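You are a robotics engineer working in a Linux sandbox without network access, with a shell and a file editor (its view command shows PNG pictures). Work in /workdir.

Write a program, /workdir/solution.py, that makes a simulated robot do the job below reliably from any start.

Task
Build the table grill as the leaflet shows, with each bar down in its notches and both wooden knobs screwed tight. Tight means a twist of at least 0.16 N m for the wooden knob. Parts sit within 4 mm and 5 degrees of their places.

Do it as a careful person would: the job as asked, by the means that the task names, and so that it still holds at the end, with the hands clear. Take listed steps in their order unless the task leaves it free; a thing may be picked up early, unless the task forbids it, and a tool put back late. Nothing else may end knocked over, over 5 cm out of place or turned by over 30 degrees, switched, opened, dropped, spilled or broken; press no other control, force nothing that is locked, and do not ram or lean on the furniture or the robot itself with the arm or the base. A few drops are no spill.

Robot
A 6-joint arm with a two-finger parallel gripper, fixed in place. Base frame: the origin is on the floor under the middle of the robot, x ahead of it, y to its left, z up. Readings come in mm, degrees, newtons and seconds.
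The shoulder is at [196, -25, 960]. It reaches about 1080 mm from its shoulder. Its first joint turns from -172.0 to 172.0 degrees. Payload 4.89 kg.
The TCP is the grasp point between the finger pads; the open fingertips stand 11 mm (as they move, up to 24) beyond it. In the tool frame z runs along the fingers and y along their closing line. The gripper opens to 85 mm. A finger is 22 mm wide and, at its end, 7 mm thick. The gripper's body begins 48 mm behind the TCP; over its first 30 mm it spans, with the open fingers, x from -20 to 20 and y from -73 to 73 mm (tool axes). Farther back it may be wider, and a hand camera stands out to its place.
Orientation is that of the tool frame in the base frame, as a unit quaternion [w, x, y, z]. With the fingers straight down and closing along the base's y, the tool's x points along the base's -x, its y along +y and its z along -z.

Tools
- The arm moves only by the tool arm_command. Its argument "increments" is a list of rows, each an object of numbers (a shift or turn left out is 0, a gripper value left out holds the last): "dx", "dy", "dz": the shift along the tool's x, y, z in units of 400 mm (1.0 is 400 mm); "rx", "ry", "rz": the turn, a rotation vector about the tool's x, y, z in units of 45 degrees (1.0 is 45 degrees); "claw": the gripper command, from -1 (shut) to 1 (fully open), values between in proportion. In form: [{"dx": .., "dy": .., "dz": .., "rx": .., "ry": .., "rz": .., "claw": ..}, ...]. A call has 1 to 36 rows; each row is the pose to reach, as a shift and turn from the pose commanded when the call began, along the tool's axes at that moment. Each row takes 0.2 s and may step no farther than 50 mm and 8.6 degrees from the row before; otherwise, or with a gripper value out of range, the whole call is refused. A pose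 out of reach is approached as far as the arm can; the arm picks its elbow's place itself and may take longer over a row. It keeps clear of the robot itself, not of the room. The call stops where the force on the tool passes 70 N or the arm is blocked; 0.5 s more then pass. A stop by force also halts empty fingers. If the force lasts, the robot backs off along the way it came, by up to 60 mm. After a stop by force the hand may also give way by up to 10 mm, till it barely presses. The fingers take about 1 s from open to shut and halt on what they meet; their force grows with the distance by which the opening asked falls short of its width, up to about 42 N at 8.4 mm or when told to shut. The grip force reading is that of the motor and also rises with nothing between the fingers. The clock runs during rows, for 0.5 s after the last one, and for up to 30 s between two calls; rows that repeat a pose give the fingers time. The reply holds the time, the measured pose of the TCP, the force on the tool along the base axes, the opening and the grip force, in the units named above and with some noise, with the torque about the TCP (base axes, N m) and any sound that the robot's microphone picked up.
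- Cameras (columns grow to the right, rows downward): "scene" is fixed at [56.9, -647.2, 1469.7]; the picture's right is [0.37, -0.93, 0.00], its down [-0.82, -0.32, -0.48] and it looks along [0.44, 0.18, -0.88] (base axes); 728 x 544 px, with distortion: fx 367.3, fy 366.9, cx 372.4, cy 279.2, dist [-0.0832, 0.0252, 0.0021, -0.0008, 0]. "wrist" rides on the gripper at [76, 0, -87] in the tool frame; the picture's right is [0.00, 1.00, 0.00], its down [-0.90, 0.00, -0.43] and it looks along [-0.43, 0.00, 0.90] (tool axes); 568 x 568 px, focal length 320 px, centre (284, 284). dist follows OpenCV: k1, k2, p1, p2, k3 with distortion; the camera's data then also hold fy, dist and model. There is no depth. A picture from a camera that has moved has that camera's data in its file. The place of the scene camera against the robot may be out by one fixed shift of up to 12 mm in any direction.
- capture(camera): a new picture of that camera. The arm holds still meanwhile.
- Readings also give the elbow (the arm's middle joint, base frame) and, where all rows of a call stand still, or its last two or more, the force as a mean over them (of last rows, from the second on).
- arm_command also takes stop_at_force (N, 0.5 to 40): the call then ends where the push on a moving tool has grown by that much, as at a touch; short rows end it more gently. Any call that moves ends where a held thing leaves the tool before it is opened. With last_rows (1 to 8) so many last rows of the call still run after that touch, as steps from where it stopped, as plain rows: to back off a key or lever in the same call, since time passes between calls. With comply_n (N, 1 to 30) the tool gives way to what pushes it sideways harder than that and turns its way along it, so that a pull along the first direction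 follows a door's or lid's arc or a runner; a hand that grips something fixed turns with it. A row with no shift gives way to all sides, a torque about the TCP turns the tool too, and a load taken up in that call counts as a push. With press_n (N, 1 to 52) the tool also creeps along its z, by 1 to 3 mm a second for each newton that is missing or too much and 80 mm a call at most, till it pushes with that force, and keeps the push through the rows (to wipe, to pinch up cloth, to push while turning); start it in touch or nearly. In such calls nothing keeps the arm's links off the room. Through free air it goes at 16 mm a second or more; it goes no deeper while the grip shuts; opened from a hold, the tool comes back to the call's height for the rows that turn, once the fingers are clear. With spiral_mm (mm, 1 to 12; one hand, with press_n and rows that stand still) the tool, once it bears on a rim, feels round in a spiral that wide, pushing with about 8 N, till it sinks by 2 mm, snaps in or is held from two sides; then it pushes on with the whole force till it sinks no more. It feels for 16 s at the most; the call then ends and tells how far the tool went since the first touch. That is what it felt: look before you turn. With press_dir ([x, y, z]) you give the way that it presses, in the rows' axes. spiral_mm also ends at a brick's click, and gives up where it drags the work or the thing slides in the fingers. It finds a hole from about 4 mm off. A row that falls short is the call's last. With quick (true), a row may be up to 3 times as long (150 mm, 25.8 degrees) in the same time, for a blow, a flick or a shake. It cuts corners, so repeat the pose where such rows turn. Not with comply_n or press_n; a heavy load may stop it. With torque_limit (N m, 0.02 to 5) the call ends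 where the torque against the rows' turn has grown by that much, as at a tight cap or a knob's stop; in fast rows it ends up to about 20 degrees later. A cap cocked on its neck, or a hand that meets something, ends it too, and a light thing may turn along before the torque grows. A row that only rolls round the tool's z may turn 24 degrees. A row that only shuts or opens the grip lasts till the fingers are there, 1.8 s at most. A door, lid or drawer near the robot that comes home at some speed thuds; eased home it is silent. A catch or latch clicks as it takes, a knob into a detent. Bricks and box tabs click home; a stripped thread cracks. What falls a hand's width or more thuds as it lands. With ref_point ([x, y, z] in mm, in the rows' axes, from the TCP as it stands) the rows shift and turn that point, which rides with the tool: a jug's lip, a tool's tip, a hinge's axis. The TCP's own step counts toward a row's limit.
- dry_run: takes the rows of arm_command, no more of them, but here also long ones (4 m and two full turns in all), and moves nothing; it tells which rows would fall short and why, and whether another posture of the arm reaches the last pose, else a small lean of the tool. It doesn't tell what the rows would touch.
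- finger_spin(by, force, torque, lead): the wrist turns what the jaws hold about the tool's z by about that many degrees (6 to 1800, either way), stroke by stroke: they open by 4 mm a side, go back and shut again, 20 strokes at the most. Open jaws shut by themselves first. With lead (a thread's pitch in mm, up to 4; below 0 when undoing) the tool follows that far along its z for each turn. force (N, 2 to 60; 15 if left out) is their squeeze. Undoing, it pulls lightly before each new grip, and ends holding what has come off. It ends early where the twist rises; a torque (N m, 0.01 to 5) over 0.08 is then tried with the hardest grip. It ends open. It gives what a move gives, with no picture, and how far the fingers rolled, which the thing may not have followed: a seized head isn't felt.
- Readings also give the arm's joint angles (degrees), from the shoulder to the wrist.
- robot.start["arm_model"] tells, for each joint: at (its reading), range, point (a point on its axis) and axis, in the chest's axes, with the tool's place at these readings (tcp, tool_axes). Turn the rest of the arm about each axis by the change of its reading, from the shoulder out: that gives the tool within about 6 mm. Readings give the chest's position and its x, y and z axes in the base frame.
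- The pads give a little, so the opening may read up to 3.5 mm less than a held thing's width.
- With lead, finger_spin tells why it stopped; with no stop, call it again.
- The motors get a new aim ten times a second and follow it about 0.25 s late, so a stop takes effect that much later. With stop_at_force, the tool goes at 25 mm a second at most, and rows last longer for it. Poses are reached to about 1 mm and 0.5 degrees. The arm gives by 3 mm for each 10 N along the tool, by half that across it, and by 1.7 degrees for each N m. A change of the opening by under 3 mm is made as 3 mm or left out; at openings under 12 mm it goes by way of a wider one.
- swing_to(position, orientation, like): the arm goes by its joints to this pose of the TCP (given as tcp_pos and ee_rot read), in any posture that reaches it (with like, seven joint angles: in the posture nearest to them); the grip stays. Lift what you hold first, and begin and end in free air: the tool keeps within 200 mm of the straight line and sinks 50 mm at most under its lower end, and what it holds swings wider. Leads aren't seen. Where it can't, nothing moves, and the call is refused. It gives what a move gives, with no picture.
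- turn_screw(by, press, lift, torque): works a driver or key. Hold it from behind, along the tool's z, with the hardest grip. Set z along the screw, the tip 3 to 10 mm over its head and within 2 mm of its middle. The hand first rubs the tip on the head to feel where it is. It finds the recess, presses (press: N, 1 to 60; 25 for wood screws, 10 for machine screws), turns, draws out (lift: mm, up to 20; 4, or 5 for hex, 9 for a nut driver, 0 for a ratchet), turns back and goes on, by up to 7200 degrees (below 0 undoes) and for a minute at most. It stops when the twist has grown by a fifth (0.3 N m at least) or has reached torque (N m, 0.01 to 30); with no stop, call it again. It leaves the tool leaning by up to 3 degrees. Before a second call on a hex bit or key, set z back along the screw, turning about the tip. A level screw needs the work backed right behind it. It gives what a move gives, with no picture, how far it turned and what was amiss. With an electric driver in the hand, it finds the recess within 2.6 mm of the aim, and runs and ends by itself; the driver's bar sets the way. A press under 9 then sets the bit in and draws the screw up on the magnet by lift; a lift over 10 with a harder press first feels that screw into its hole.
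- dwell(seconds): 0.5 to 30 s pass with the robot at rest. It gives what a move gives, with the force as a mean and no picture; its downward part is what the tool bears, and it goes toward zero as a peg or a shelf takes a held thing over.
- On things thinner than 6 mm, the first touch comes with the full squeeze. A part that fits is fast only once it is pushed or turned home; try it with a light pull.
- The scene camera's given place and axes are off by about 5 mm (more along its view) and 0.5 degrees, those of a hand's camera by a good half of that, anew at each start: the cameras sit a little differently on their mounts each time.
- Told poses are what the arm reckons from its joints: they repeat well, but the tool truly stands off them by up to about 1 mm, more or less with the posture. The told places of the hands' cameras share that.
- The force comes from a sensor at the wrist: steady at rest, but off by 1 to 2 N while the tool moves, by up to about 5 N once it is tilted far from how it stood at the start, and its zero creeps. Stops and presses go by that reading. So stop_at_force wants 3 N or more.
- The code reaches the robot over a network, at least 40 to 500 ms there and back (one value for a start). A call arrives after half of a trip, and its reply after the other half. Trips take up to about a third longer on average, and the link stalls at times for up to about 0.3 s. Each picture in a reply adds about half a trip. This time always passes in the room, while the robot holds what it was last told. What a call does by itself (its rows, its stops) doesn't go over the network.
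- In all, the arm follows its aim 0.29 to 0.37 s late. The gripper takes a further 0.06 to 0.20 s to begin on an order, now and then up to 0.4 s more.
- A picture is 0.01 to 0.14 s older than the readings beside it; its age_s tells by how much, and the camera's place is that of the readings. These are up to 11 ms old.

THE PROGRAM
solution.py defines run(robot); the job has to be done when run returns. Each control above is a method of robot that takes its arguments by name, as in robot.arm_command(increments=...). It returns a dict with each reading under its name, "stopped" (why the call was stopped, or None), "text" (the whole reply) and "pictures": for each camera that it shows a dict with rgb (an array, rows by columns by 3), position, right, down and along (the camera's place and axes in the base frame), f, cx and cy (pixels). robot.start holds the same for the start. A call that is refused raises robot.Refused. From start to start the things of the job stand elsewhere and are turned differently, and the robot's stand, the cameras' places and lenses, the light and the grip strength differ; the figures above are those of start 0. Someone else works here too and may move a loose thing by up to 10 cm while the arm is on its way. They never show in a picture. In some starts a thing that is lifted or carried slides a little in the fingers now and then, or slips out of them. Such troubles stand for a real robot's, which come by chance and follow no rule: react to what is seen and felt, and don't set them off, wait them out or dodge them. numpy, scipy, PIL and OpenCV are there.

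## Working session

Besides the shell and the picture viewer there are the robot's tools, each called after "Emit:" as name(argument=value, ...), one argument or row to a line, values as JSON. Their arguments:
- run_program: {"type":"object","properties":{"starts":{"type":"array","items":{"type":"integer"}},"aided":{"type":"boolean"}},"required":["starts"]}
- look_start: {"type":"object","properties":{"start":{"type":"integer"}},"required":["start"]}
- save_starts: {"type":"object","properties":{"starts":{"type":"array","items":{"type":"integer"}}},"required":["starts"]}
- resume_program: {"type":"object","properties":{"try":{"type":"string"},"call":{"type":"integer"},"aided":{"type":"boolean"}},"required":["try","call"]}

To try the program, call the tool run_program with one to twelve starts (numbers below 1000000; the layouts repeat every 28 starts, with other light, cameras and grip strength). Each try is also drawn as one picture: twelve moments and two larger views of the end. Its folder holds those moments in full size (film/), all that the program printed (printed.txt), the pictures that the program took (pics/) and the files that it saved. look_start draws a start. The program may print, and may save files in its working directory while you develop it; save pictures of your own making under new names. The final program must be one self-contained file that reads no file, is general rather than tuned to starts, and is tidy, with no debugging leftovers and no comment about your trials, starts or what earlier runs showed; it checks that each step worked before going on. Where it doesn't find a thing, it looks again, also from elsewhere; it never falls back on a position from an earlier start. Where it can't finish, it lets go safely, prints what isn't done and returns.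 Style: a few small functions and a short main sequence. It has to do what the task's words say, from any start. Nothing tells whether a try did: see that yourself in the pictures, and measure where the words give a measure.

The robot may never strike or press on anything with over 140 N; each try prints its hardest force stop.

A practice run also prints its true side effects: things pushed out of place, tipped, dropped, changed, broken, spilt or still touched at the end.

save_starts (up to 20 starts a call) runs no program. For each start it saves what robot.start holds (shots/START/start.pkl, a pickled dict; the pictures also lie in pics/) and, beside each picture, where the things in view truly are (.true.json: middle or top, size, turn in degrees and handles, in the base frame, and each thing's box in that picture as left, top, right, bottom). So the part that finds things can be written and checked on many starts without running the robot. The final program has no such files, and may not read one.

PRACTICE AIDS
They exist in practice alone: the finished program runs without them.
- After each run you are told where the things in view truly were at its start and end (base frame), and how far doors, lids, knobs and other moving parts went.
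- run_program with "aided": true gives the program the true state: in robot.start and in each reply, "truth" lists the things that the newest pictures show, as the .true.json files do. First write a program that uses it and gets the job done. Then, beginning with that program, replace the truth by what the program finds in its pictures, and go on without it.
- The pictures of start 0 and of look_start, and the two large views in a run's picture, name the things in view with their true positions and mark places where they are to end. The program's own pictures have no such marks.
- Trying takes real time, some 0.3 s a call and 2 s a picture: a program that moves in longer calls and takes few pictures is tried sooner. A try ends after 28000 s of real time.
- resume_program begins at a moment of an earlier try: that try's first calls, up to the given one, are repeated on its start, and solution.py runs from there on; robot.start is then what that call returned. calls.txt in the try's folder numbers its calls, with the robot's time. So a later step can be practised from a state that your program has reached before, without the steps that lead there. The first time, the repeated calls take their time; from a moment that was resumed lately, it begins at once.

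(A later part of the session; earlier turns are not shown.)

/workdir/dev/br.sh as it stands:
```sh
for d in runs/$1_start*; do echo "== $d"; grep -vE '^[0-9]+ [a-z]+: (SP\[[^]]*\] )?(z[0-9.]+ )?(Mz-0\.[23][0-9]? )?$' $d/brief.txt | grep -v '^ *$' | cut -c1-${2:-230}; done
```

```bash
cd /workdir; cat src/*.py > solution.py; cat > dev/br2.sh <<'E'
sh dev/br.sh $1 400 | grep -v 'bar: z3[0-9.]* HOP *$' | sed -E 's/TUM\[[^]]*\],tilt/t/g; s/\[[0-9]+ heard[^]]*\] //g; s/!![0-9]+ \. //; s/the hand was stopped, or lost its load,//; s/could be found and grasped//; s/SURVEY//' | tr '\n' '|' | sed 's/== runs/\n/g'; echo
E
sh dev/br2.sh 068
```

```text
/068_start0| |28 knob: DETOUR DROP39h169 |39 knob: t90/91 t90/90 z74.5 Mz-0.27 |135 grate: DETOUR HAUL |144 grate: t0/1 z52.7 |169 cup: DROP180h79 |180 cup: t90/88 DETOUR SETDOWN z19.3 |198 cup: t90/89 z29.4 |222 gutter: DROP233h124 |233 gutter: t90/87 DETOUR COST100 SETDOWN z6.8 |252 gutter: t0/1 z68.5 |276 comb: DROP287h105 |287 comb: t0/1 z58.4 |340 bar: DROP351h70 |351 bar: t0/4 z101.7 |415 bar: DROP426h70 |426 bar: t0/1 z102.6 |460 bar: DROP471h133 |471 bar: t0/1 z102.2 |524 bar: DROP535h133 |535 bar: t0/1 z101.8 |END 558 t1757 cpu413|
/068_start12| |28 knob: DROP39h81 |39 knob: t90/91 DETOUR z75.2 Mz-0.21 |78 knob: DETOUR !!81 no knob  ABORT |81 pan: SLID81/88(0,0,-5,0,0,0) z32.6 |119 cup: DROP130h119 |130 cup: t90/91 t90/90 DETOUR !!146 the drip cup lies the other way round |146 cup: DETOUR !!149 no drip cup  ABORT |149 gutter: DROP160h168 |160 gutter: t0/1 z67.9 |184 comb: DROP195h139 |195 comb: t54/54 DETOUR TUM unseen SEEK t8/8 TUM unseen t8/7 TUM unseen !!256 no comb  ABORT |END 256 t957 cpu367|
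/068_start17| |28 knob: DRAG DROP50h167 |50 knob: t90/89 t90/89 DETOUR COST100 SETDOWN z19.2 |74 knob: t90/89 z75.0 Mz-0.27 |146 pan: SP[-0.2,0.2,-1.8] SITS81/47 z37.2 |187 cup: DROP198h160 |198 cup: t180/179 t180/178 DETOUR SETDOWN z19.8 |224 cup: t90/89 z28.7 |251 gutter: DROP262h125 |262 gutter: t0/4 T(0,-1,-4;-0) z65.9 |287 comb: DROP298h106 |298 comb: TUM unseen SEEK TUM t8/160 TUM unseen !!353 the hand met something above the comb |353 comb: TUM unseen SEEK TUM t8/160 TUM unseen t8/9 !!413 the hand met something above the comb |413 comb: t8/8 !!425 the hand met something above the comb |425 comb: t8/8 !!437 the hand met something above the comb |437 comb: t8/8 !!449 the hand met something above the comb |449 comb: t8/8 !!461 the hand met something above the comb |461 comb: t8/8 !!473 the hand met something above the comb |473 comb: t8/8 !!485 the hand met something above the comb |485 comb: t8/8 !!497 the hand met something above the comb |497 comb: t8/8 !!509 the hand met something above the comb |509 comb: t8/8 !!521 the hand met something above the comb GAVEUP |END 521 t2093 cpu667|
/068_start20| |28 knob: DROP39h124 |39 knob: TUM unseen SEEK TUM TUM SLID75/83(0,0,-3,0,-2,0) z74.5 Mz-0.29 |115 knob: TUM unseen SEEK TUM TUM !!158 no knob  ABORT |196 cup: DROP207h79 |207 cup: t90/91 !!217 the drip cup lies the other way round |217 cup: DETOUR !!223 the drip cup lies the other way round |223 cup: !!229 the drip cup lies the other way round |229 cup: DETOUR !!235 the drip cup lies the other way round |235 cup: !!241 the drip cup lies the other way round |241 cup: DETOUR !!247 the drip cup lies the other way round |247 cup: !!253 the drip cup lies the other way round |253 cup: DETOUR !!259 the drip cup lies the other way round |259 cup: !!265 the drip cup lies the other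 way round |265 cup: DETOUR !!271 the drip cup lies the other way round |271 cup: !!277 the drip cup lies the other way round GAVEUP |277 gutter: DROP288h124 |288 gutter: t0/1 z68.4 |311 comb: DROP322h72 |322 comb: t0/1 z58.8 |345 comb: [354 in row 8: the held thing left the too 536,-6,944] !!354  as it rose |354 comb: t90/87 DETOUR !!361 no comb  ABORT |END 361 t1123 cpu334|
/068_start27| |28 knob: DROP39h81 |39 knob: t90/92 DETOUR COST100 SETDOWN z16.3 |57 knob: t90/90 z74.4 Mz-0.31 |97 knob: DETOUR SETDOWN z16.4 |111 knob: t90/90 z74.2 Mz-0.3 V0/0(0,0,0,0,0,0) |190 cup: DROP201h160 |201 cup: t90/90 t90/90 !!217 the drip cup lies the other way round |236 gutter: DROP247h167 |247 gutter: t90/89 DETOUR COST100 SETDOWN z6.2 |265 gutter: t0/1 z68.4 |288 comb: DROP299h72 |299 comb: t0/1 z59.0 |354 bar: DROP365h133 |365 bar: t0/1 z101.8 |399 bar: H80/84(1,0,-1,0,-1,0) z102.4 |429 bar: DROP440h133 |440 bar: t0/1 SLID76/85(0,0,-1,0,-1,0) z101.9 |474 bar: DROP485h101 |485 bar: t0/1 z101.9 |538 bar: DROP549h70 |549 bar: t0/1 z102.1 |END 572 t1871 cpu456|
/068_start4| |28 knob: DROP39h81 |39 knob: t90/91 z74.4 Mz-0.3 |149 cup: DROP160h160 |160 cup: t180/179 t180/179 DETOUR SETDOWN z18.9 |184 cup: t90/90 DETOUR !!195 the drip cup lies the other way round |195 cup: !!202 the drip cup lies the other way round |202 cup: DETOUR !!209 the drip cup lies the other way round |209 cup: !!216 the drip cup lies the other way round |216 cup: DETOUR !!223 the drip cup lies the other way round |223 cup: !!230 the drip cup lies the other way round |230 cup: DETOUR !!237 the drip cup lies the other way round |237 cup: !!244 the drip cup lies the other way round |244 cup: DETOUR !!251 the drip cup lies the other way round |251 cup: !!258 the drip cup lies the other way round GAVEUP |258 gutter: DROP269h168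 |269 gutter: t0/1 z68.0 |292 comb: DROP303h106 |303 comb: t0/1 z58.3 |326 comb: z63.6 V47/47(1,0,0,0,0,0) |356 bar: DROP367h101 |367 bar: t0/1 z101.6 |431 bar: DROP442h70 |442 bar: t0/1 z101.5 |476 bar: DROP487h70 |487 bar: t0/1 z102.2 |540 bar: DROP551h101 |551 bar: t0/1 z102.6 |END 574 t1825 cpu384|
```

```bash
cd /workdir && ls && wc -l src/*.py && ls dev | tr '\n' ' '
```

```text
dev
pics
runs
shots
solution.py
src
src_old
src_v32
src_v36
src_v44
src_v47
src_v51
src_v56
src_v58
src_v62
src_v67
start0
t.png
   57 src/a_geom.py
  173 src/b_models.py
  116 src/c_arm.py
  249 src/d_vision.py
  191 src/e_plan.py
  320 src/f_bench.py
  434 src/g_hands.py
   32 src/z_main.py
 1572 total
all10.pkl arm2.py b1.py base.py br.sh br2.sh calruns.pkl chk.py col.py core.py cupv.py data.py drops.py ds.py dt.py dt2.py dt3.py dv.py e.py ex1.py ex2.py ex3.py ex4.py ex5.py ex6.py ex7.py ex8.py f1.py far.py fb10.pkl ff.py ff2.py fit2.py fit3.py fit4.py fitdims.py g1.py g2.py g3.py g4.py g5.py h1.py h2.py h3.py h4.py h5.py h6.py hand.py inj2.py inj3.py inj4.py inj5.py inject.py jaws.pkl k1.py k2.py k3.py k4.py layouts.png lib.py lint.py log.py m0.png m1.py m18.png m2.py m27.png m3.py m9.png mk.sh mk4.sh mki.sh models.py mont.py mounts.pkl mover.py mv.py o1.txt o2.txt ov.py p1.py p2.py p3.py pk.py reach.py reg.py resume.py s1.py s2.py sim.py slip.py sub.py t.png t2.png t_bar.png t_comb.png t_gutter.png t_knob.png tile.py truth.py tum.py un.py v1.py v2.py v3.py v4.py v5.py v6.py vis.py wrap.py x1.py x2.py x3.py x4.py x5.py x6.py x7.py 
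```

```bash
cd /workdir && cat src/*.py | sed -n 1,520p
```

```text
"""Builds the table grill: knobs, ash pan, coal grate, drip cup, gutter, combs and bars.

Poses are 4x4 matrices in the base frame (mm). Parts are found by matching their models to the
wrist camera's pictures, and every step is checked the same way before the next one begins.
"""
from copy import copy
from functools import lru_cache
from itertools import islice, product

import cv2
import numpy as np
from numpy.linalg import inv, norm
from scipy.spatial import ConvexHull
from scipy.spatial.distance import cdist
from scipy.spatial.transform import Rotation


# ---------------------------------------------------------------- poses

def frame(xyz=(0, 0, 0), yaw=0, pitch=0, roll=0):
    T = np.eye(4)
    T[:3, :3] = Rotation.from_euler("ZYX", [yaw, pitch, roll], degrees=True).as_matrix()
    T[:3, 3] = xyz
    return T


def screw(v):
    """The pose of a shift (mm) and a rotation vector (degrees), given as six numbers."""
    T = np.eye(4)
    T[:3, :3] = Rotation.from_rotvec(v[3:], degrees=True).as_matrix()
    T[:3, 3] = v[:3]
    return T


def unscrew(T):
    return np.r_[T[:3, 3], Rotation.from_matrix(T[:3, :3]).as_rotvec(degrees=True)]


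def apply(T, points):
    return np.asarray(points, float) @ T[:3, :3].T + T[:3, 3]


def raised(T, height):
    return frame((0, 0, height)) @ T


def tool(xyz, yaw=0, tilt=0):
    """A hand pointing down, leaning about its closing line (below 0: the camera side is up)."""
    return frame(xyz, yaw, 180 - tilt)


def line(A, B, mm=45, degrees=8):
    """Evenly spaced poses from A (left out) to B."""
    v = unscrew(inv(A) @ B)
    n = int(max(norm(v[:3]) / mm, norm(v[3:]) / degrees)) + 1
    return [A @ screw(v * i / n) for i in range(1, n + 1)]


# ---------------------------------------------------------------- models

RANDOM = np.random.default_rng(0)


def block(xs, ys, zs):
    return np.array(list(product(xs, ys, zs)), float)


def plate(outline, ys):
    return np.array([(x, y, z) for x, z in outline for y in ys], float)


def rod(x, y, profile, sides=24):
    angles = np.arange(sides) * 2 * np.pi / sides
    return np.array([(x + r * np.cos(a), y + r * np.sin(a), z) for r, z in profile for a in angles])


def pot(y, inner, outer, foot, top):
    return [rod(0, y, [(outer, foot), (outer, top)]), rod(0, y, [(inner, top - 1), (inner, top + 0.3)])]


def mirrored(axis, *solids):
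    return [*solids, *(solid * np.where(np.arange(3) == axis, -1, 1) for solid in solids)]


def across(solid):
    return solid[:, [1, 0, 2]]


def tray(length, width, wall, foot, top, flare=0):
    def side(out, half):
        return np.array([(out - d - t, s * (half - d), z) for d, z in ((flare, foot), (0, top))
                         for t in (0, wall) for s in (-1, 1)])
    floor = block((flare - length, length - flare), (flare - width, width - flare), (foot, foot + wall))
    return [floor, *mirrored(0, side(length, width)), *mirrored(1, across(side(width, length)))]


class Shape:
    """A union of convex solids, with points along its edges, their directions and their two face normals."""

    def __init__(self, solids, spacing=3):
        self.solids = solids
        hulls = [ConvexHull(solid) for solid in solids]
        self.planes = [np.unique(hull.equations.round(5), axis=0) for hull in hulls]
        rows = []
        for hull in hulls:
            for i, j in ((i, j) for i, beside in enumerate(hull.neighbors) for j in beside if j > i):
                normals = hull.equations[[i, j], :3]
                if normals[0] @ normals[1] < 0.9999:
                    a, b = hull.points[np.intersect1d(hull.simplices[i], hull.simplices[j])]
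                    n = int(max(norm(b - a) / spacing, norm(b - a) > 1.4))
                    rows += [[a + (b - a) * (k + 0.5) / n, (b - a) / norm(b - a), *normals] for k in range(n)]
        rows = np.array(rows)
        for one, other in ((2, 3), (3, 2)):
            inward = rows[:, one] * (rows[:, one] * rows[:, other]).sum(1)[:, None] - rows[:, other]
            rows = rows[self.distance(rows[:, 0] + 0.2 * (rows[:, one] + inward / norm(inward, axis=1)[:, None])) > 0]
        self.points, self.along, self.normals = rows[:, 0], rows[:, 1], rows[:, 2:]
        self.rarity = ((self.along @ self.along.T) ** 8).mean(1) ** -0.5
        self.middle = (self.points.min(0) + self.points.max(0)) / 2
        faces = np.vstack([hull.points[hull.simplices] for hull in hulls])
        areas = norm(np.cross(faces[:, 1] - faces[:, 0], faces[:, 2] - faces[:, 0]), axis=1) / 2
        faces = np.repeat(faces, (areas / 150).astype(int), axis=0)
        self.skin = np.r_[self.points, (RANDOM.dirichlet([1, 1, 1], len(faces))[..., None] * faces).sum(1)]

    def distance(self, points):
        """How far at least each point lies outside the shape."""
        return np.min([(points @ p[:, :3].T + p[:, 3]).max(1) for p in self.planes], 0)

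    def hides(self, points, eye, margin=-0.15):
        hidden = np.zeros(len(points), bool)
        for p in self.planes:
            a, b = points @ p[:, :3].T + p[:, 3] - margin, p[:, :3] @ eye + p[:, 3] - margin
            cut = a / (a - b + 1e-9)
            hidden |= np.where(a > 0, np.where(b < 0, cut, 9), 0).max(1) < np.where((b > 0) & (a <= 0), cut, 1).min(1)
        return hidden

    def outline(self, eye):
        """The indices of the points on contours and creases that show from eye."""
        facing = np.einsum("ij,ikj->ik", eye - self.points, self.normals) > 0
        sharp = (self.normals[:, 0] * self.normals[:, 1]).sum(1) < 0.75
        shown = np.flatnonzero((facing[:, 0] != facing[:, 1]) | (facing[:, 0] & sharp))
        return shown[~self.hides(self.points[shown], eye)]


def firebox_solids():
    def wall(outline):
        return across(plate(outline, (115, 118)))
    end = [wall([(-70, 29), (-53, 29), (-53, 82), (-54.5, 86), (-70, 86)]),
           wall([(70, 29), (53, 29), (53, 82), (54.5, 86), (70, 86)]),
           wall([(-47, 29), (47, 29), (47, 82), (45.5, 86), (-45.5, 86), (-47, 82)]),
           block((115, 118), (-54, -46), (29, 69)), block((115, 118), (46, 54), (29, 74.4)),
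           block((102, 117), (-67, 67), (45, 53)),
           block((117, 172), (-14, 14), (63, 66)), rod(157.8, 0, [(4, 65), (4, 82)], 16),
           block((100, 117), (-111, -69), (65, 68)), block((114.4, 117), (-111, -82), (65, 78)),
           block((100, 117), (-112.3, -109.4), (65, 78)), block((100, 117), (-84, -81.5), (65, 78)),
           *mirrored(1, rod(100, 54, [(6.5, 0), (6.5, 30)], 12))]
    return [block((-118, 118), (-70, 70), (29, 32)), *mirrored(1, block((-118, 118), (67, 70), (29, 86))),
            *mirrored(0, *end), *pot(-97.2, 18.8, 21.8, 25, 37)]


def grate_solids():
    bars = [block((-113, 113), (y - 2.75, y + 2.75), (0, 3.8)) for y in np.arange(-4, 5) * 15.53]
    rails = [block(xs, (-64.9, 64.9), (0, 3.8)) for xs in ((-113, -106), (-4, 4), (106, 113))]
    return [*bars, *rails, block((-7.2, 7.2), (-19.5, 19.5), (1, 21.5))]


def comb_solids(ys):
    keel = plate([(-110, 0), (110, 0), (115, 10), (115, 12), (-115, 12), (-115, 10)], ys)
    end = plate([(107.7, 10), (126, 10), (126, 37), (114, 51), (109.5, 51), (107.7, 47)], ys)
    flanks = plate([(-19, 11), (19, 11), (19, 36), (6.3, 47), (-6.3, 47), (-19, 36)], ys)
    top = plate([(-6.3, 47), (6.3, 47), (4.8, 51), (-4.8, 51)], ys)
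    return [keel, *mirrored(0, end, flanks[flanks[:, 0] < 9] + (114, 0, 0)),
            *(solid + (x, 0, 0) for solid in (flanks, top) for x in range(-76, 77, 38))]


def bar_solids():
    return mirrored(0, plate([(0, 6), (12.2, 16.6), (10.2, 17.4), (0, 8.8)], (-95, 95)),
                    block((10.2, 12.2), (-95, 95), (16.6, 23)))


def fingertip(width):
    return np.interp(width, [0, 20, 40, 60, 85], [23.8, 24.1, 22.4, 18.7, 10.7])


@lru_cache(None)
def hand(width):
    """The hand at this opening: fingers, palm, wrist and, last, the camera."""
    tip, gap, knuckle = fingertip(width), width / 2, 66 + width / 12
    pad = plate([(gap, tip), (gap + 7, tip), (gap + 8, tip - 38), (gap, tip - 38)], (-11, 11))
    back = plate([(gap + 7, tip - 6), (gap + 13.5, tip - 6), (gap + 14.7, tip - 31), (gap + 7, tip - 31)], (-7.5, 7.5))
    joint = block((gap + 7, gap + 21), (-14, 14), (tip - 31, tip - 42))
    link = plate([(gap, tip - 38), (gap + 30, tip - 42), (knuckle, -66), (knuckle, -95), (6, -85), (6, -70)], (-18, 18))
    palm = plate([(-8, -48), (8, -48), (20, -55), (20, -80), (-20, -80), (-20, -55)], (-30, 30))
    return Shape([*mirrored(1, across(pad), across(back), across(joint), across(link)),
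                  palm, rod(0, 0, [(38, -66), (44, -200)], 12),
                  block((-62, -30), (-15, 15), (-90, -125)), block((62, 105), (-18, 18), (-78, -125))], 6)


SHAPES = {
    "firebox": Shape(firebox_solids()),
    "knob": Shape([rod(0, 0, [(11, 0), (11, 18)]), rod(0, 0, [(11.2, 17.3), (16, 23.2), (16, 39.5), (12, 45)]),
                   rod(0, 0, [(4.6, -0.3), (4.6, 1)], 12)], 2),
    "ash pan": Shape([*tray(100, 64.5, 1.5, 0, 12, 2), block((-6, 6), (-23, 23), (1, 19))]),
    "coal grate": Shape(grate_solids(), 4),
    "drip cup": Shape(pot(0, 15.3, 18, 0, 31)),
    "gutter": Shape([*tray(113.5, 11, 2, 0, 19), rod(0, 0, [(4, -0.3), (4, 2.3)], 16)]),
    "comb": Shape(comb_solids((-2, 2))),
    "bar": Shape(bar_solids()),
    "leaflet": Shape([plate([(0, 0), (134, 265), (137, 265), (3, 0)], (-210, 210))], 6),
    "rack": Shape([*mirrored(1, *comb_solids((60, 68))), *mirrored(0, block((89, 101), (-61, 61), (0, 12)))]),
    "stand": Shape([block((-75, 75), (-33, 33), (0, 6)),
                    *mirrored(1, *(block((-75, 75), ys, (5, 17)) for ys in ((9, 16.3), (21.7, 29))))]),
}


def rolled(name, T, angle, yaw=0):
    """A part's pose T, turned about the middle of the part: about its upright axis, then about its long one."""
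    middle = frame(SHAPES[name].middle)
    return T @ middle @ (frame(yaw=yaw, pitch=angle) if name == "bar" else frame(yaw=yaw, roll=angle)) @ inv(middle)


def laid(name, angle):
    """The pose of a part that lies on the plane z = 0, rolled by that angle."""
    T = rolled(name, frame(-SHAPES[name].middle), angle)
    return raised(T, -apply(T, np.vstack(SHAPES[name].solids))[:, 2].min())


def heading(name, T):
    """The compass direction of a part's long axis."""
    x, y, _ = T[:3, int(name == "bar")]
    return np.degrees(np.arctan2(y, x))

# ---------------------------------------------------------------- arm

SHOULDER = np.array([60, 0, 960])
UPPER_ARM, FOREARM, SIDE, WRIST, TOOL = 425, 392, 134, 100, 242
FOREARM_ROOM, WRIST_ROOM = 78, 55
FLIP = frame(pitch=180)


def bearing(T):
    return np.degrees(np.arctan2(T[1, 3], T[0, 3] - SHOULDER[0]))


def radius(T):
    return norm((T[:3, 3] - SHOULDER)[:2])


def outward(T, distance):
    """T, shifted away from the robot."""
    return frame(apply(frame(yaw=bearing(T)), (distance, 0, 0))) @ T


def links(q):
    """The frames of the forearm's start and end, of the wrist and of the TCP at joint angles q."""
    elbow = frame(SHOULDER, q[0], q[1]) @ frame((0, 0, UPPER_ARM), pitch=q[2])
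    end = elbow @ frame((0, 0, FOREARM), pitch=-q[3])
    wrist = end @ frame((WRIST, SIDE, 0), roll=90 - q[4])
    return elbow, end, wrist, wrist @ frame((0, 0, -TOOL), -q[5]) @ FLIP


def joints(T, slack=0):
    """The joint angles that reach T with the elbow up, or None if they pass their safe ranges by over slack."""
    x, y, z = T[:3, 3] - TOOL * T[:3, 2] - SHOULDER
    out = np.sqrt(max(x * x + y * y - SIDE ** 2, 1))
    turn = np.degrees(np.arctan2(y, x) - np.arctan2(SIDE, out))
    pitch, roll, spin = Rotation.from_matrix((frame(yaw=-turn) @ T @ FLIP)[:3, :3]).as_euler("YXZ", degrees=True)
    out, z = out - WRIST * np.cos(np.radians(pitch)), z + WRIST * np.sin(np.radians(pitch))
    bend = np.arccos(np.clip((out ** 2 + z ** 2 - UPPER_ARM ** 2 - FOREARM ** 2) / (2 * UPPER_ARM * FOREARM), -1, 1))
    lift = np.arctan2(out, z) - np.arctan2(FOREARM * np.sin(bend), UPPER_ARM + FOREARM * np.cos(bend))
    lift, bend = np.degrees([lift, bend])
    if min(bend - 13, 145 - bend, pitch + 90, 45 - pitch, 66 - roll, 62.5 + roll, 170 - abs(spin)) > -slack:
        return np.array([turn, lift, bend, lift + bend - pitch, 90 - roll, -spin])


def drawn_in(T):
    """T, moved towards the robot until the arm is no longer stretched."""
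    while joints(T, 180)[2] < 13 and radius(T) > 400:
        T = outward(T, -5)
    return T


def swing(A, B):
    """Poses from A to B by way of the joints, which keeps them inside their ranges."""
    start, goal = joints(A, 180), joints(B, 180)
    n = 1
    while True:
        poses = [links(q)[-1] for q in np.linspace(start, goal, n + 1)]
        if all(len(line(P, Q)) == 1 for P, Q in zip(poses, poses[1:])):
            return poses[1:]
        n += 1 + n // 8


class Arm:
    """Keeps track of the commanded pose, from which the robot counts each call's rows.
    Its poses are shifted to agree with the camera's told place, from which all parts are measured."""

    def __init__(self, robot):
        self.robot, self.width, self.offset = robot, 85, np.eye(4)
        self.note(robot.start, 1)

    def note(self, reply, trust):
        w, x, y, z = reply["ee_rot"]
        told = screw([*reply["tcp_pos"], *Rotation.from_quat([x, y, z, w]).as_rotvec(degrees=True)])
        self.reply, self.pose = reply, self.offset @ told
        self.aim = self.pose if trust == 1 else self.aim @ screw(trust * unscrew(inv(self.aim) @ self.pose))

    def agree(self, T):
        """Takes the hand to stand at the place of T."""
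        shift = frame((T - self.pose)[:3, 3])
        self.offset, self.pose, self.aim = shift @ self.offset, shift @ self.pose, shift @ self.aim

    def follow(self, poses, width=None, **limits):
        """Moves through the poses; False if the move was cut short."""
        self.width = self.width if width is None else width
        poses = [*poses, poses[-1]]
        while poses:
            steps = [unscrew(inv(self.aim) @ T) for T in poses[:36]]
            steps = steps[:next((i for i, step in enumerate(steps) if norm(step[3:]) > 170), 36)]
            rows = [dict(zip(("dx", "dy", "dz", "rx", "ry", "rz"), (step / np.repeat([400, 45], 3)).tolist()),
                         claw=self.width / 42.5 - 1) for step in steps]
            reply = self.robot.arm_command(increments=rows, **limits)
            self.aim, poses = poses[len(rows) - 1], poses[len(rows):]
            if reply["stopped"] or "out of reach" in reply["text"]:
                self.note(reply, 1)
                return False
            self.note(reply, 0 if limits or poses else 0.4)
        return True

    def move(self, T, width=None):
        return self.follow(line(self.aim, T), width)

    def feel(self, *poses, force=5):
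        """Moves slowly through the poses, the last stretch more slowly still, or until the hand meets something."""
        poses = [self.aim, *poses]
        steps = [4] * (len(poses) - 2) + [1.5]
        way = [T for A, B, mm in zip(poses, poses[1:], steps) for T in line(A, B, mm, 1)]
        return self.follow(way, stop_at_force=force)

    def press(self, poses, force, **limits):
        """Moves through the poses while it pushes down with that force."""
        self.follow(poses, press_n=force, press_dir=(-self.aim[2, :3]).tolist(), **limits)
        self.note(self.reply, 1)

    def grip(self, width):
        self.follow([self.aim], width)
        return self.reply["opening"]

# ---------------------------------------------------------------- vision

CELL = 3
TINTS = {"firebox": (0.6, -0.17), "knob": (0.2, 0.25)}
GREY = (-0.17, -0.23)
LEVELS = {"firebox": 70, "knob": 25, "ash pan": 10, "coal grate": 3, "drip cup": 22,
          "gutter": 14, "comb": 30, "bar": 19}


def camera_pose(picture):
    T = np.eye(4)
    T[:3] = np.transpose([picture[key] for key in ("right", "down", "along", "position")])
    return screw(unscrew(T))


class View:
    """A wrist picture: where it was taken from, its log colours and its edges, the hand blanked out."""

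    def __init__(self, picture, camera, mount, width):
        self.told = camera_pose(picture)
        self.tcp, self.pose, self.f = self.told @ inv(camera), self.told @ mount, picture["f"]
        self.centre = np.array([picture["cx"], picture["cy"]]) - 0.5
        self.rgb = picture["rgb"].astype(np.float32)
        self.logs = cv2.GaussianBlur(np.log(self.rgb + 25), (0, 0), 0.6)
        free = np.pad(np.ones(np.subtract(self.rgb.shape[:2], 2), np.uint8), 1)
        for solid in hand(round(width)).solids[:9]:
            cv2.fillConvexPoly(free, self.silhouette(self.tcp, solid), 0)
        self.free = self.unknown = cv2.erode(free, np.ones((9, 9))).astype(np.float32)
        gy, gx = np.gradient(self.logs, axis=(0, 1))
        tensor = np.dstack([(gx * gx - gy * gy).sum(2), (2 * gx * gy).sum(2)])
        self.edges = tensor * (self.free / ((gx * gx + gy * gy).sum(2) + 0.04 ** 2))[..., None]

    def pixels(self, points):
        seen = apply(inv(self.pose), points)
        return seen[..., :2] / np.maximum(seen[..., 2:], 5) * self.f + self.centre

    def silhouette(self, T, solid):
        return cv2.convexHull(self.pixels(apply(T, solid)).astype(np.int32))

    def outline(self, shape, T, others):
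        """The shape's edge points that this view shows, each with a second point along its edge:
        the farther off, the rarer and so the more telling that direction is."""
        eye = self.pose[:3, 3]
        shown = shape.outline(apply(inv(T), eye))
        pairs = np.stack([shape.points[shown], (shape.points + shape.along * shape.rarity[:, None])[shown]])
        pairs = pairs[:, sample(self.free, self.pixels(apply(T, pairs[:1])))[0] > 0.99]
        for other, pose in others:
            pairs = pairs[:, ~other.hides(apply(inv(pose) @ T, pairs[0]), apply(inv(pose), eye))]
        return pairs

    def past(self, shape, T):
        """This view with the shape blanked out, so that what it hides counts neither for nor against."""
        view = copy(self)
        view.free = view.unknown = self.free.copy()
        for solid in shape.solids:
            cv2.fillConvexPoly(view.free, self.silhouette(T, solid), 0)
        return view

    def without(self, known):
        """This view less the edges of the known things, whose faces count for little."""
        view = copy(self)
        view.edges, view.unknown = self.edges.copy(), self.free.copy()
        for shape, T in known:
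            shown = self.outline(shape, T, [other for other in known if other[1] is not T])[0]
            for pixel in self.pixels(apply(T, shown)).round().astype(int).tolist():
                cv2.circle(view.edges, pixel, 2, (0, 0), -1)
            for solid in shape.solids:
                cv2.fillConvexPoly(view.unknown, self.silhouette(T, solid), 0.35)
        view.unknown *= self.free
        return view


def sample(image, pixels, kind=cv2.INTER_LINEAR):
    if not pixels.size:
        return np.zeros(pixels.shape[:-1] + image.shape[2:])
    pixels = pixels.astype(np.float32)
    return cv2.remap(image, pixels[..., 0], pixels[..., 1], kind)


def support(poses, outlines, blur):
    """For each pose, how well the outlines lie on picture edges of their direction: 1 at best."""
    total, weight = np.zeros(len(poses)), 1e-9
    for view, pairs in outlines:
        pairs = pairs[:, ::len(poses) * pairs.shape[1] // 150000 + 1]
        u = view.pixels(pairs[:, None] @ poses[:, :3, :3].transpose(0, 2, 1) + poses[:, None, :3, 3])
        width = blur * view.f / norm(poses[0, :3, 3] - view.pose[:3, 3])
        edges = sample(cv2.GaussianBlur(view.edges, (0, 0), width + 0.4), u[0])
        turn = 2 * np.arctan2(u[1, ..., 1] - u[0, ..., 1], u[1, ..., 0] - u[0, ..., 0])
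        length = norm(u[1, 0] - u[0, 0], axis=1)
        total -= (edges[..., 0] * np.cos(turn) + edges[..., 1] * np.sin(turn)) @ length
        weight += length.sum()
    return total / weight


def evidence(T, outlines):
    """How much picture edge the outlines at T account for. Edges that nearly coincide in a picture share the credit."""
    total = 0
    for view, (points, ahead) in outlines:
        u = view.pixels(apply(T, points))
        steps = (ahead - points) / np.exp(-cdist(u, u, "sqeuclidean") / 8).sum(1)[:, None] ** 0.7
        share = support(T[None], [(view, np.stack([points, points + steps]))], 0)[0]
        total += (share - 0.35) * norm(steps, axis=1).sum()
    return total


def pulls(view, points, width):
    """The nearest picture edge across each outline point: its offset, its weight and the way it pulls."""
    u = view.pixels(points)
    along = (u[1] - u[0]) / (norm(u[1] - u[0], axis=1)[:, None] + 1e-9)
    normal = along[:, ::-1] * (-1, 1)
    steps = np.arange(-2 * width - 2, 2 * width + 2.1, 0.5)
    probe = u[0][:, None] + steps[:, None] * normal[:, None]
    profile = sum(sample(view.logs, probe + k * along[:, None], cv2.INTER_CUBIC) for k in (-1.5, 0, 1.5)) / 3
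    slope = norm(profile[:, 2:] - profile[:, :-2], axis=2)
    a, b, c = slope[:, :-2], slope[:, 1:-1], slope[:, 2:]
    offset = steps[2:-2] + 0.25 * (a - c) / np.minimum(a - 2 * b + c, -1e-6)
    weight = np.where((b >= a) & (b > c), b ** 2 / (b ** 2 + 0.07 ** 2) * np.exp(-0.5 * (offset / width) ** 2), 0)
    best = np.arange(len(weight)), weight.argmax(1)
    seen = apply(inv(view.pose), points[0])
    way = np.c_[normal, -(normal * seen[:, :2]).sum(1) / seen[:, 2]] * view.f / seen[:, 2:]
    return offset[best], weight[best], way @ view.pose[:3, :3].T


def levers(points, way, axes):
    """How the pulls change as the points shift along and turn about the given axes."""
    way = way @ axes[:3, :3]
    return np.c_[way, np.radians(np.cross(apply(inv(axes), points), way))]


def snap(T, outlines, leeway, axes, widths=(2, 1.5, 1, 1, 0.8, 0.8)):
    """T, moved within the leeway (along and about axes) until the outlines lie on the edges."""
    v, prior = np.zeros(6), 8 / (np.square(leeway) + 1e-9)
    for width in widths:
        A, b, moved = np.diag(prior), -prior * v, axes @ screw(v)
        for view, pairs in outlines:
            points = apply(moved @ inv(axes) @ T, pairs)
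            offset, weight, way = pulls(view, points, width)
            J = levers(points[0], way, moved)
            A, b = A + J.T @ (J * weight[:, None]), b + J.T @ (weight * offset)
        v = unscrew(screw(v) @ screw(1.4 * np.linalg.solve(A, b)))
    return axes @ screw(v) @ inv(axes) @ T


def outlines_of(shape, T, views, others=()):
    found = [(view, view.outline(shape, T, others)) for view in views]
    return [(view, pairs) for view, pairs in found if pairs.shape[1] > 10]


def fit(shape, T, views, leeway, axes=None, others=()):
    """The pose that the views support best, and that support. In case of doubt it is the one next to T."""
    axes = frame(apply(T, shape.middle)) if axes is None else axes
    outlines, leeway = outlines_of(shape, T, views, others), np.array(leeway, float)
    if not outlines:
        return T, 0
    tries, count = np.zeros((1, 6)), 1500
    for share in (1, 0.3, 0.1):
        tries = np.r_[tries, tries[np.arange(count) % len(tries)] + RANDOM.uniform(-share, share, (count, 6)) * leeway]
        poses = np.tile(np.eye(4), (len(tries), 1, 1))
        poses[:, :3, :3], poses[:, :3, 3] = Rotation.from_rotvec(tries[:, 3:], degrees=True).as_matrix(), tries[:, :3]
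        poses = axes @ poses @ inv(axes) @ T
        order = np.argsort(-support(poses, outlines, share * leeway[:3].max() / 10))
        tries, count = tries[order[:12]], 400
    results = []
    for pose in (T, poses[order[0]]):
        outlines = outlines_of(shape, pose, views, others)
        pose = snap(pose, outlines, leeway, axes)
        results.append((pose, support(pose[None], outlines, 0)[0]))
    near, far = results
    return far if far[1] > near[1] + 0.025 else near


def calibrate(shape, T, views):
    """Fits the shape's pose and the camera's true seat on the hand together: the support, the pose and the seat."""
```

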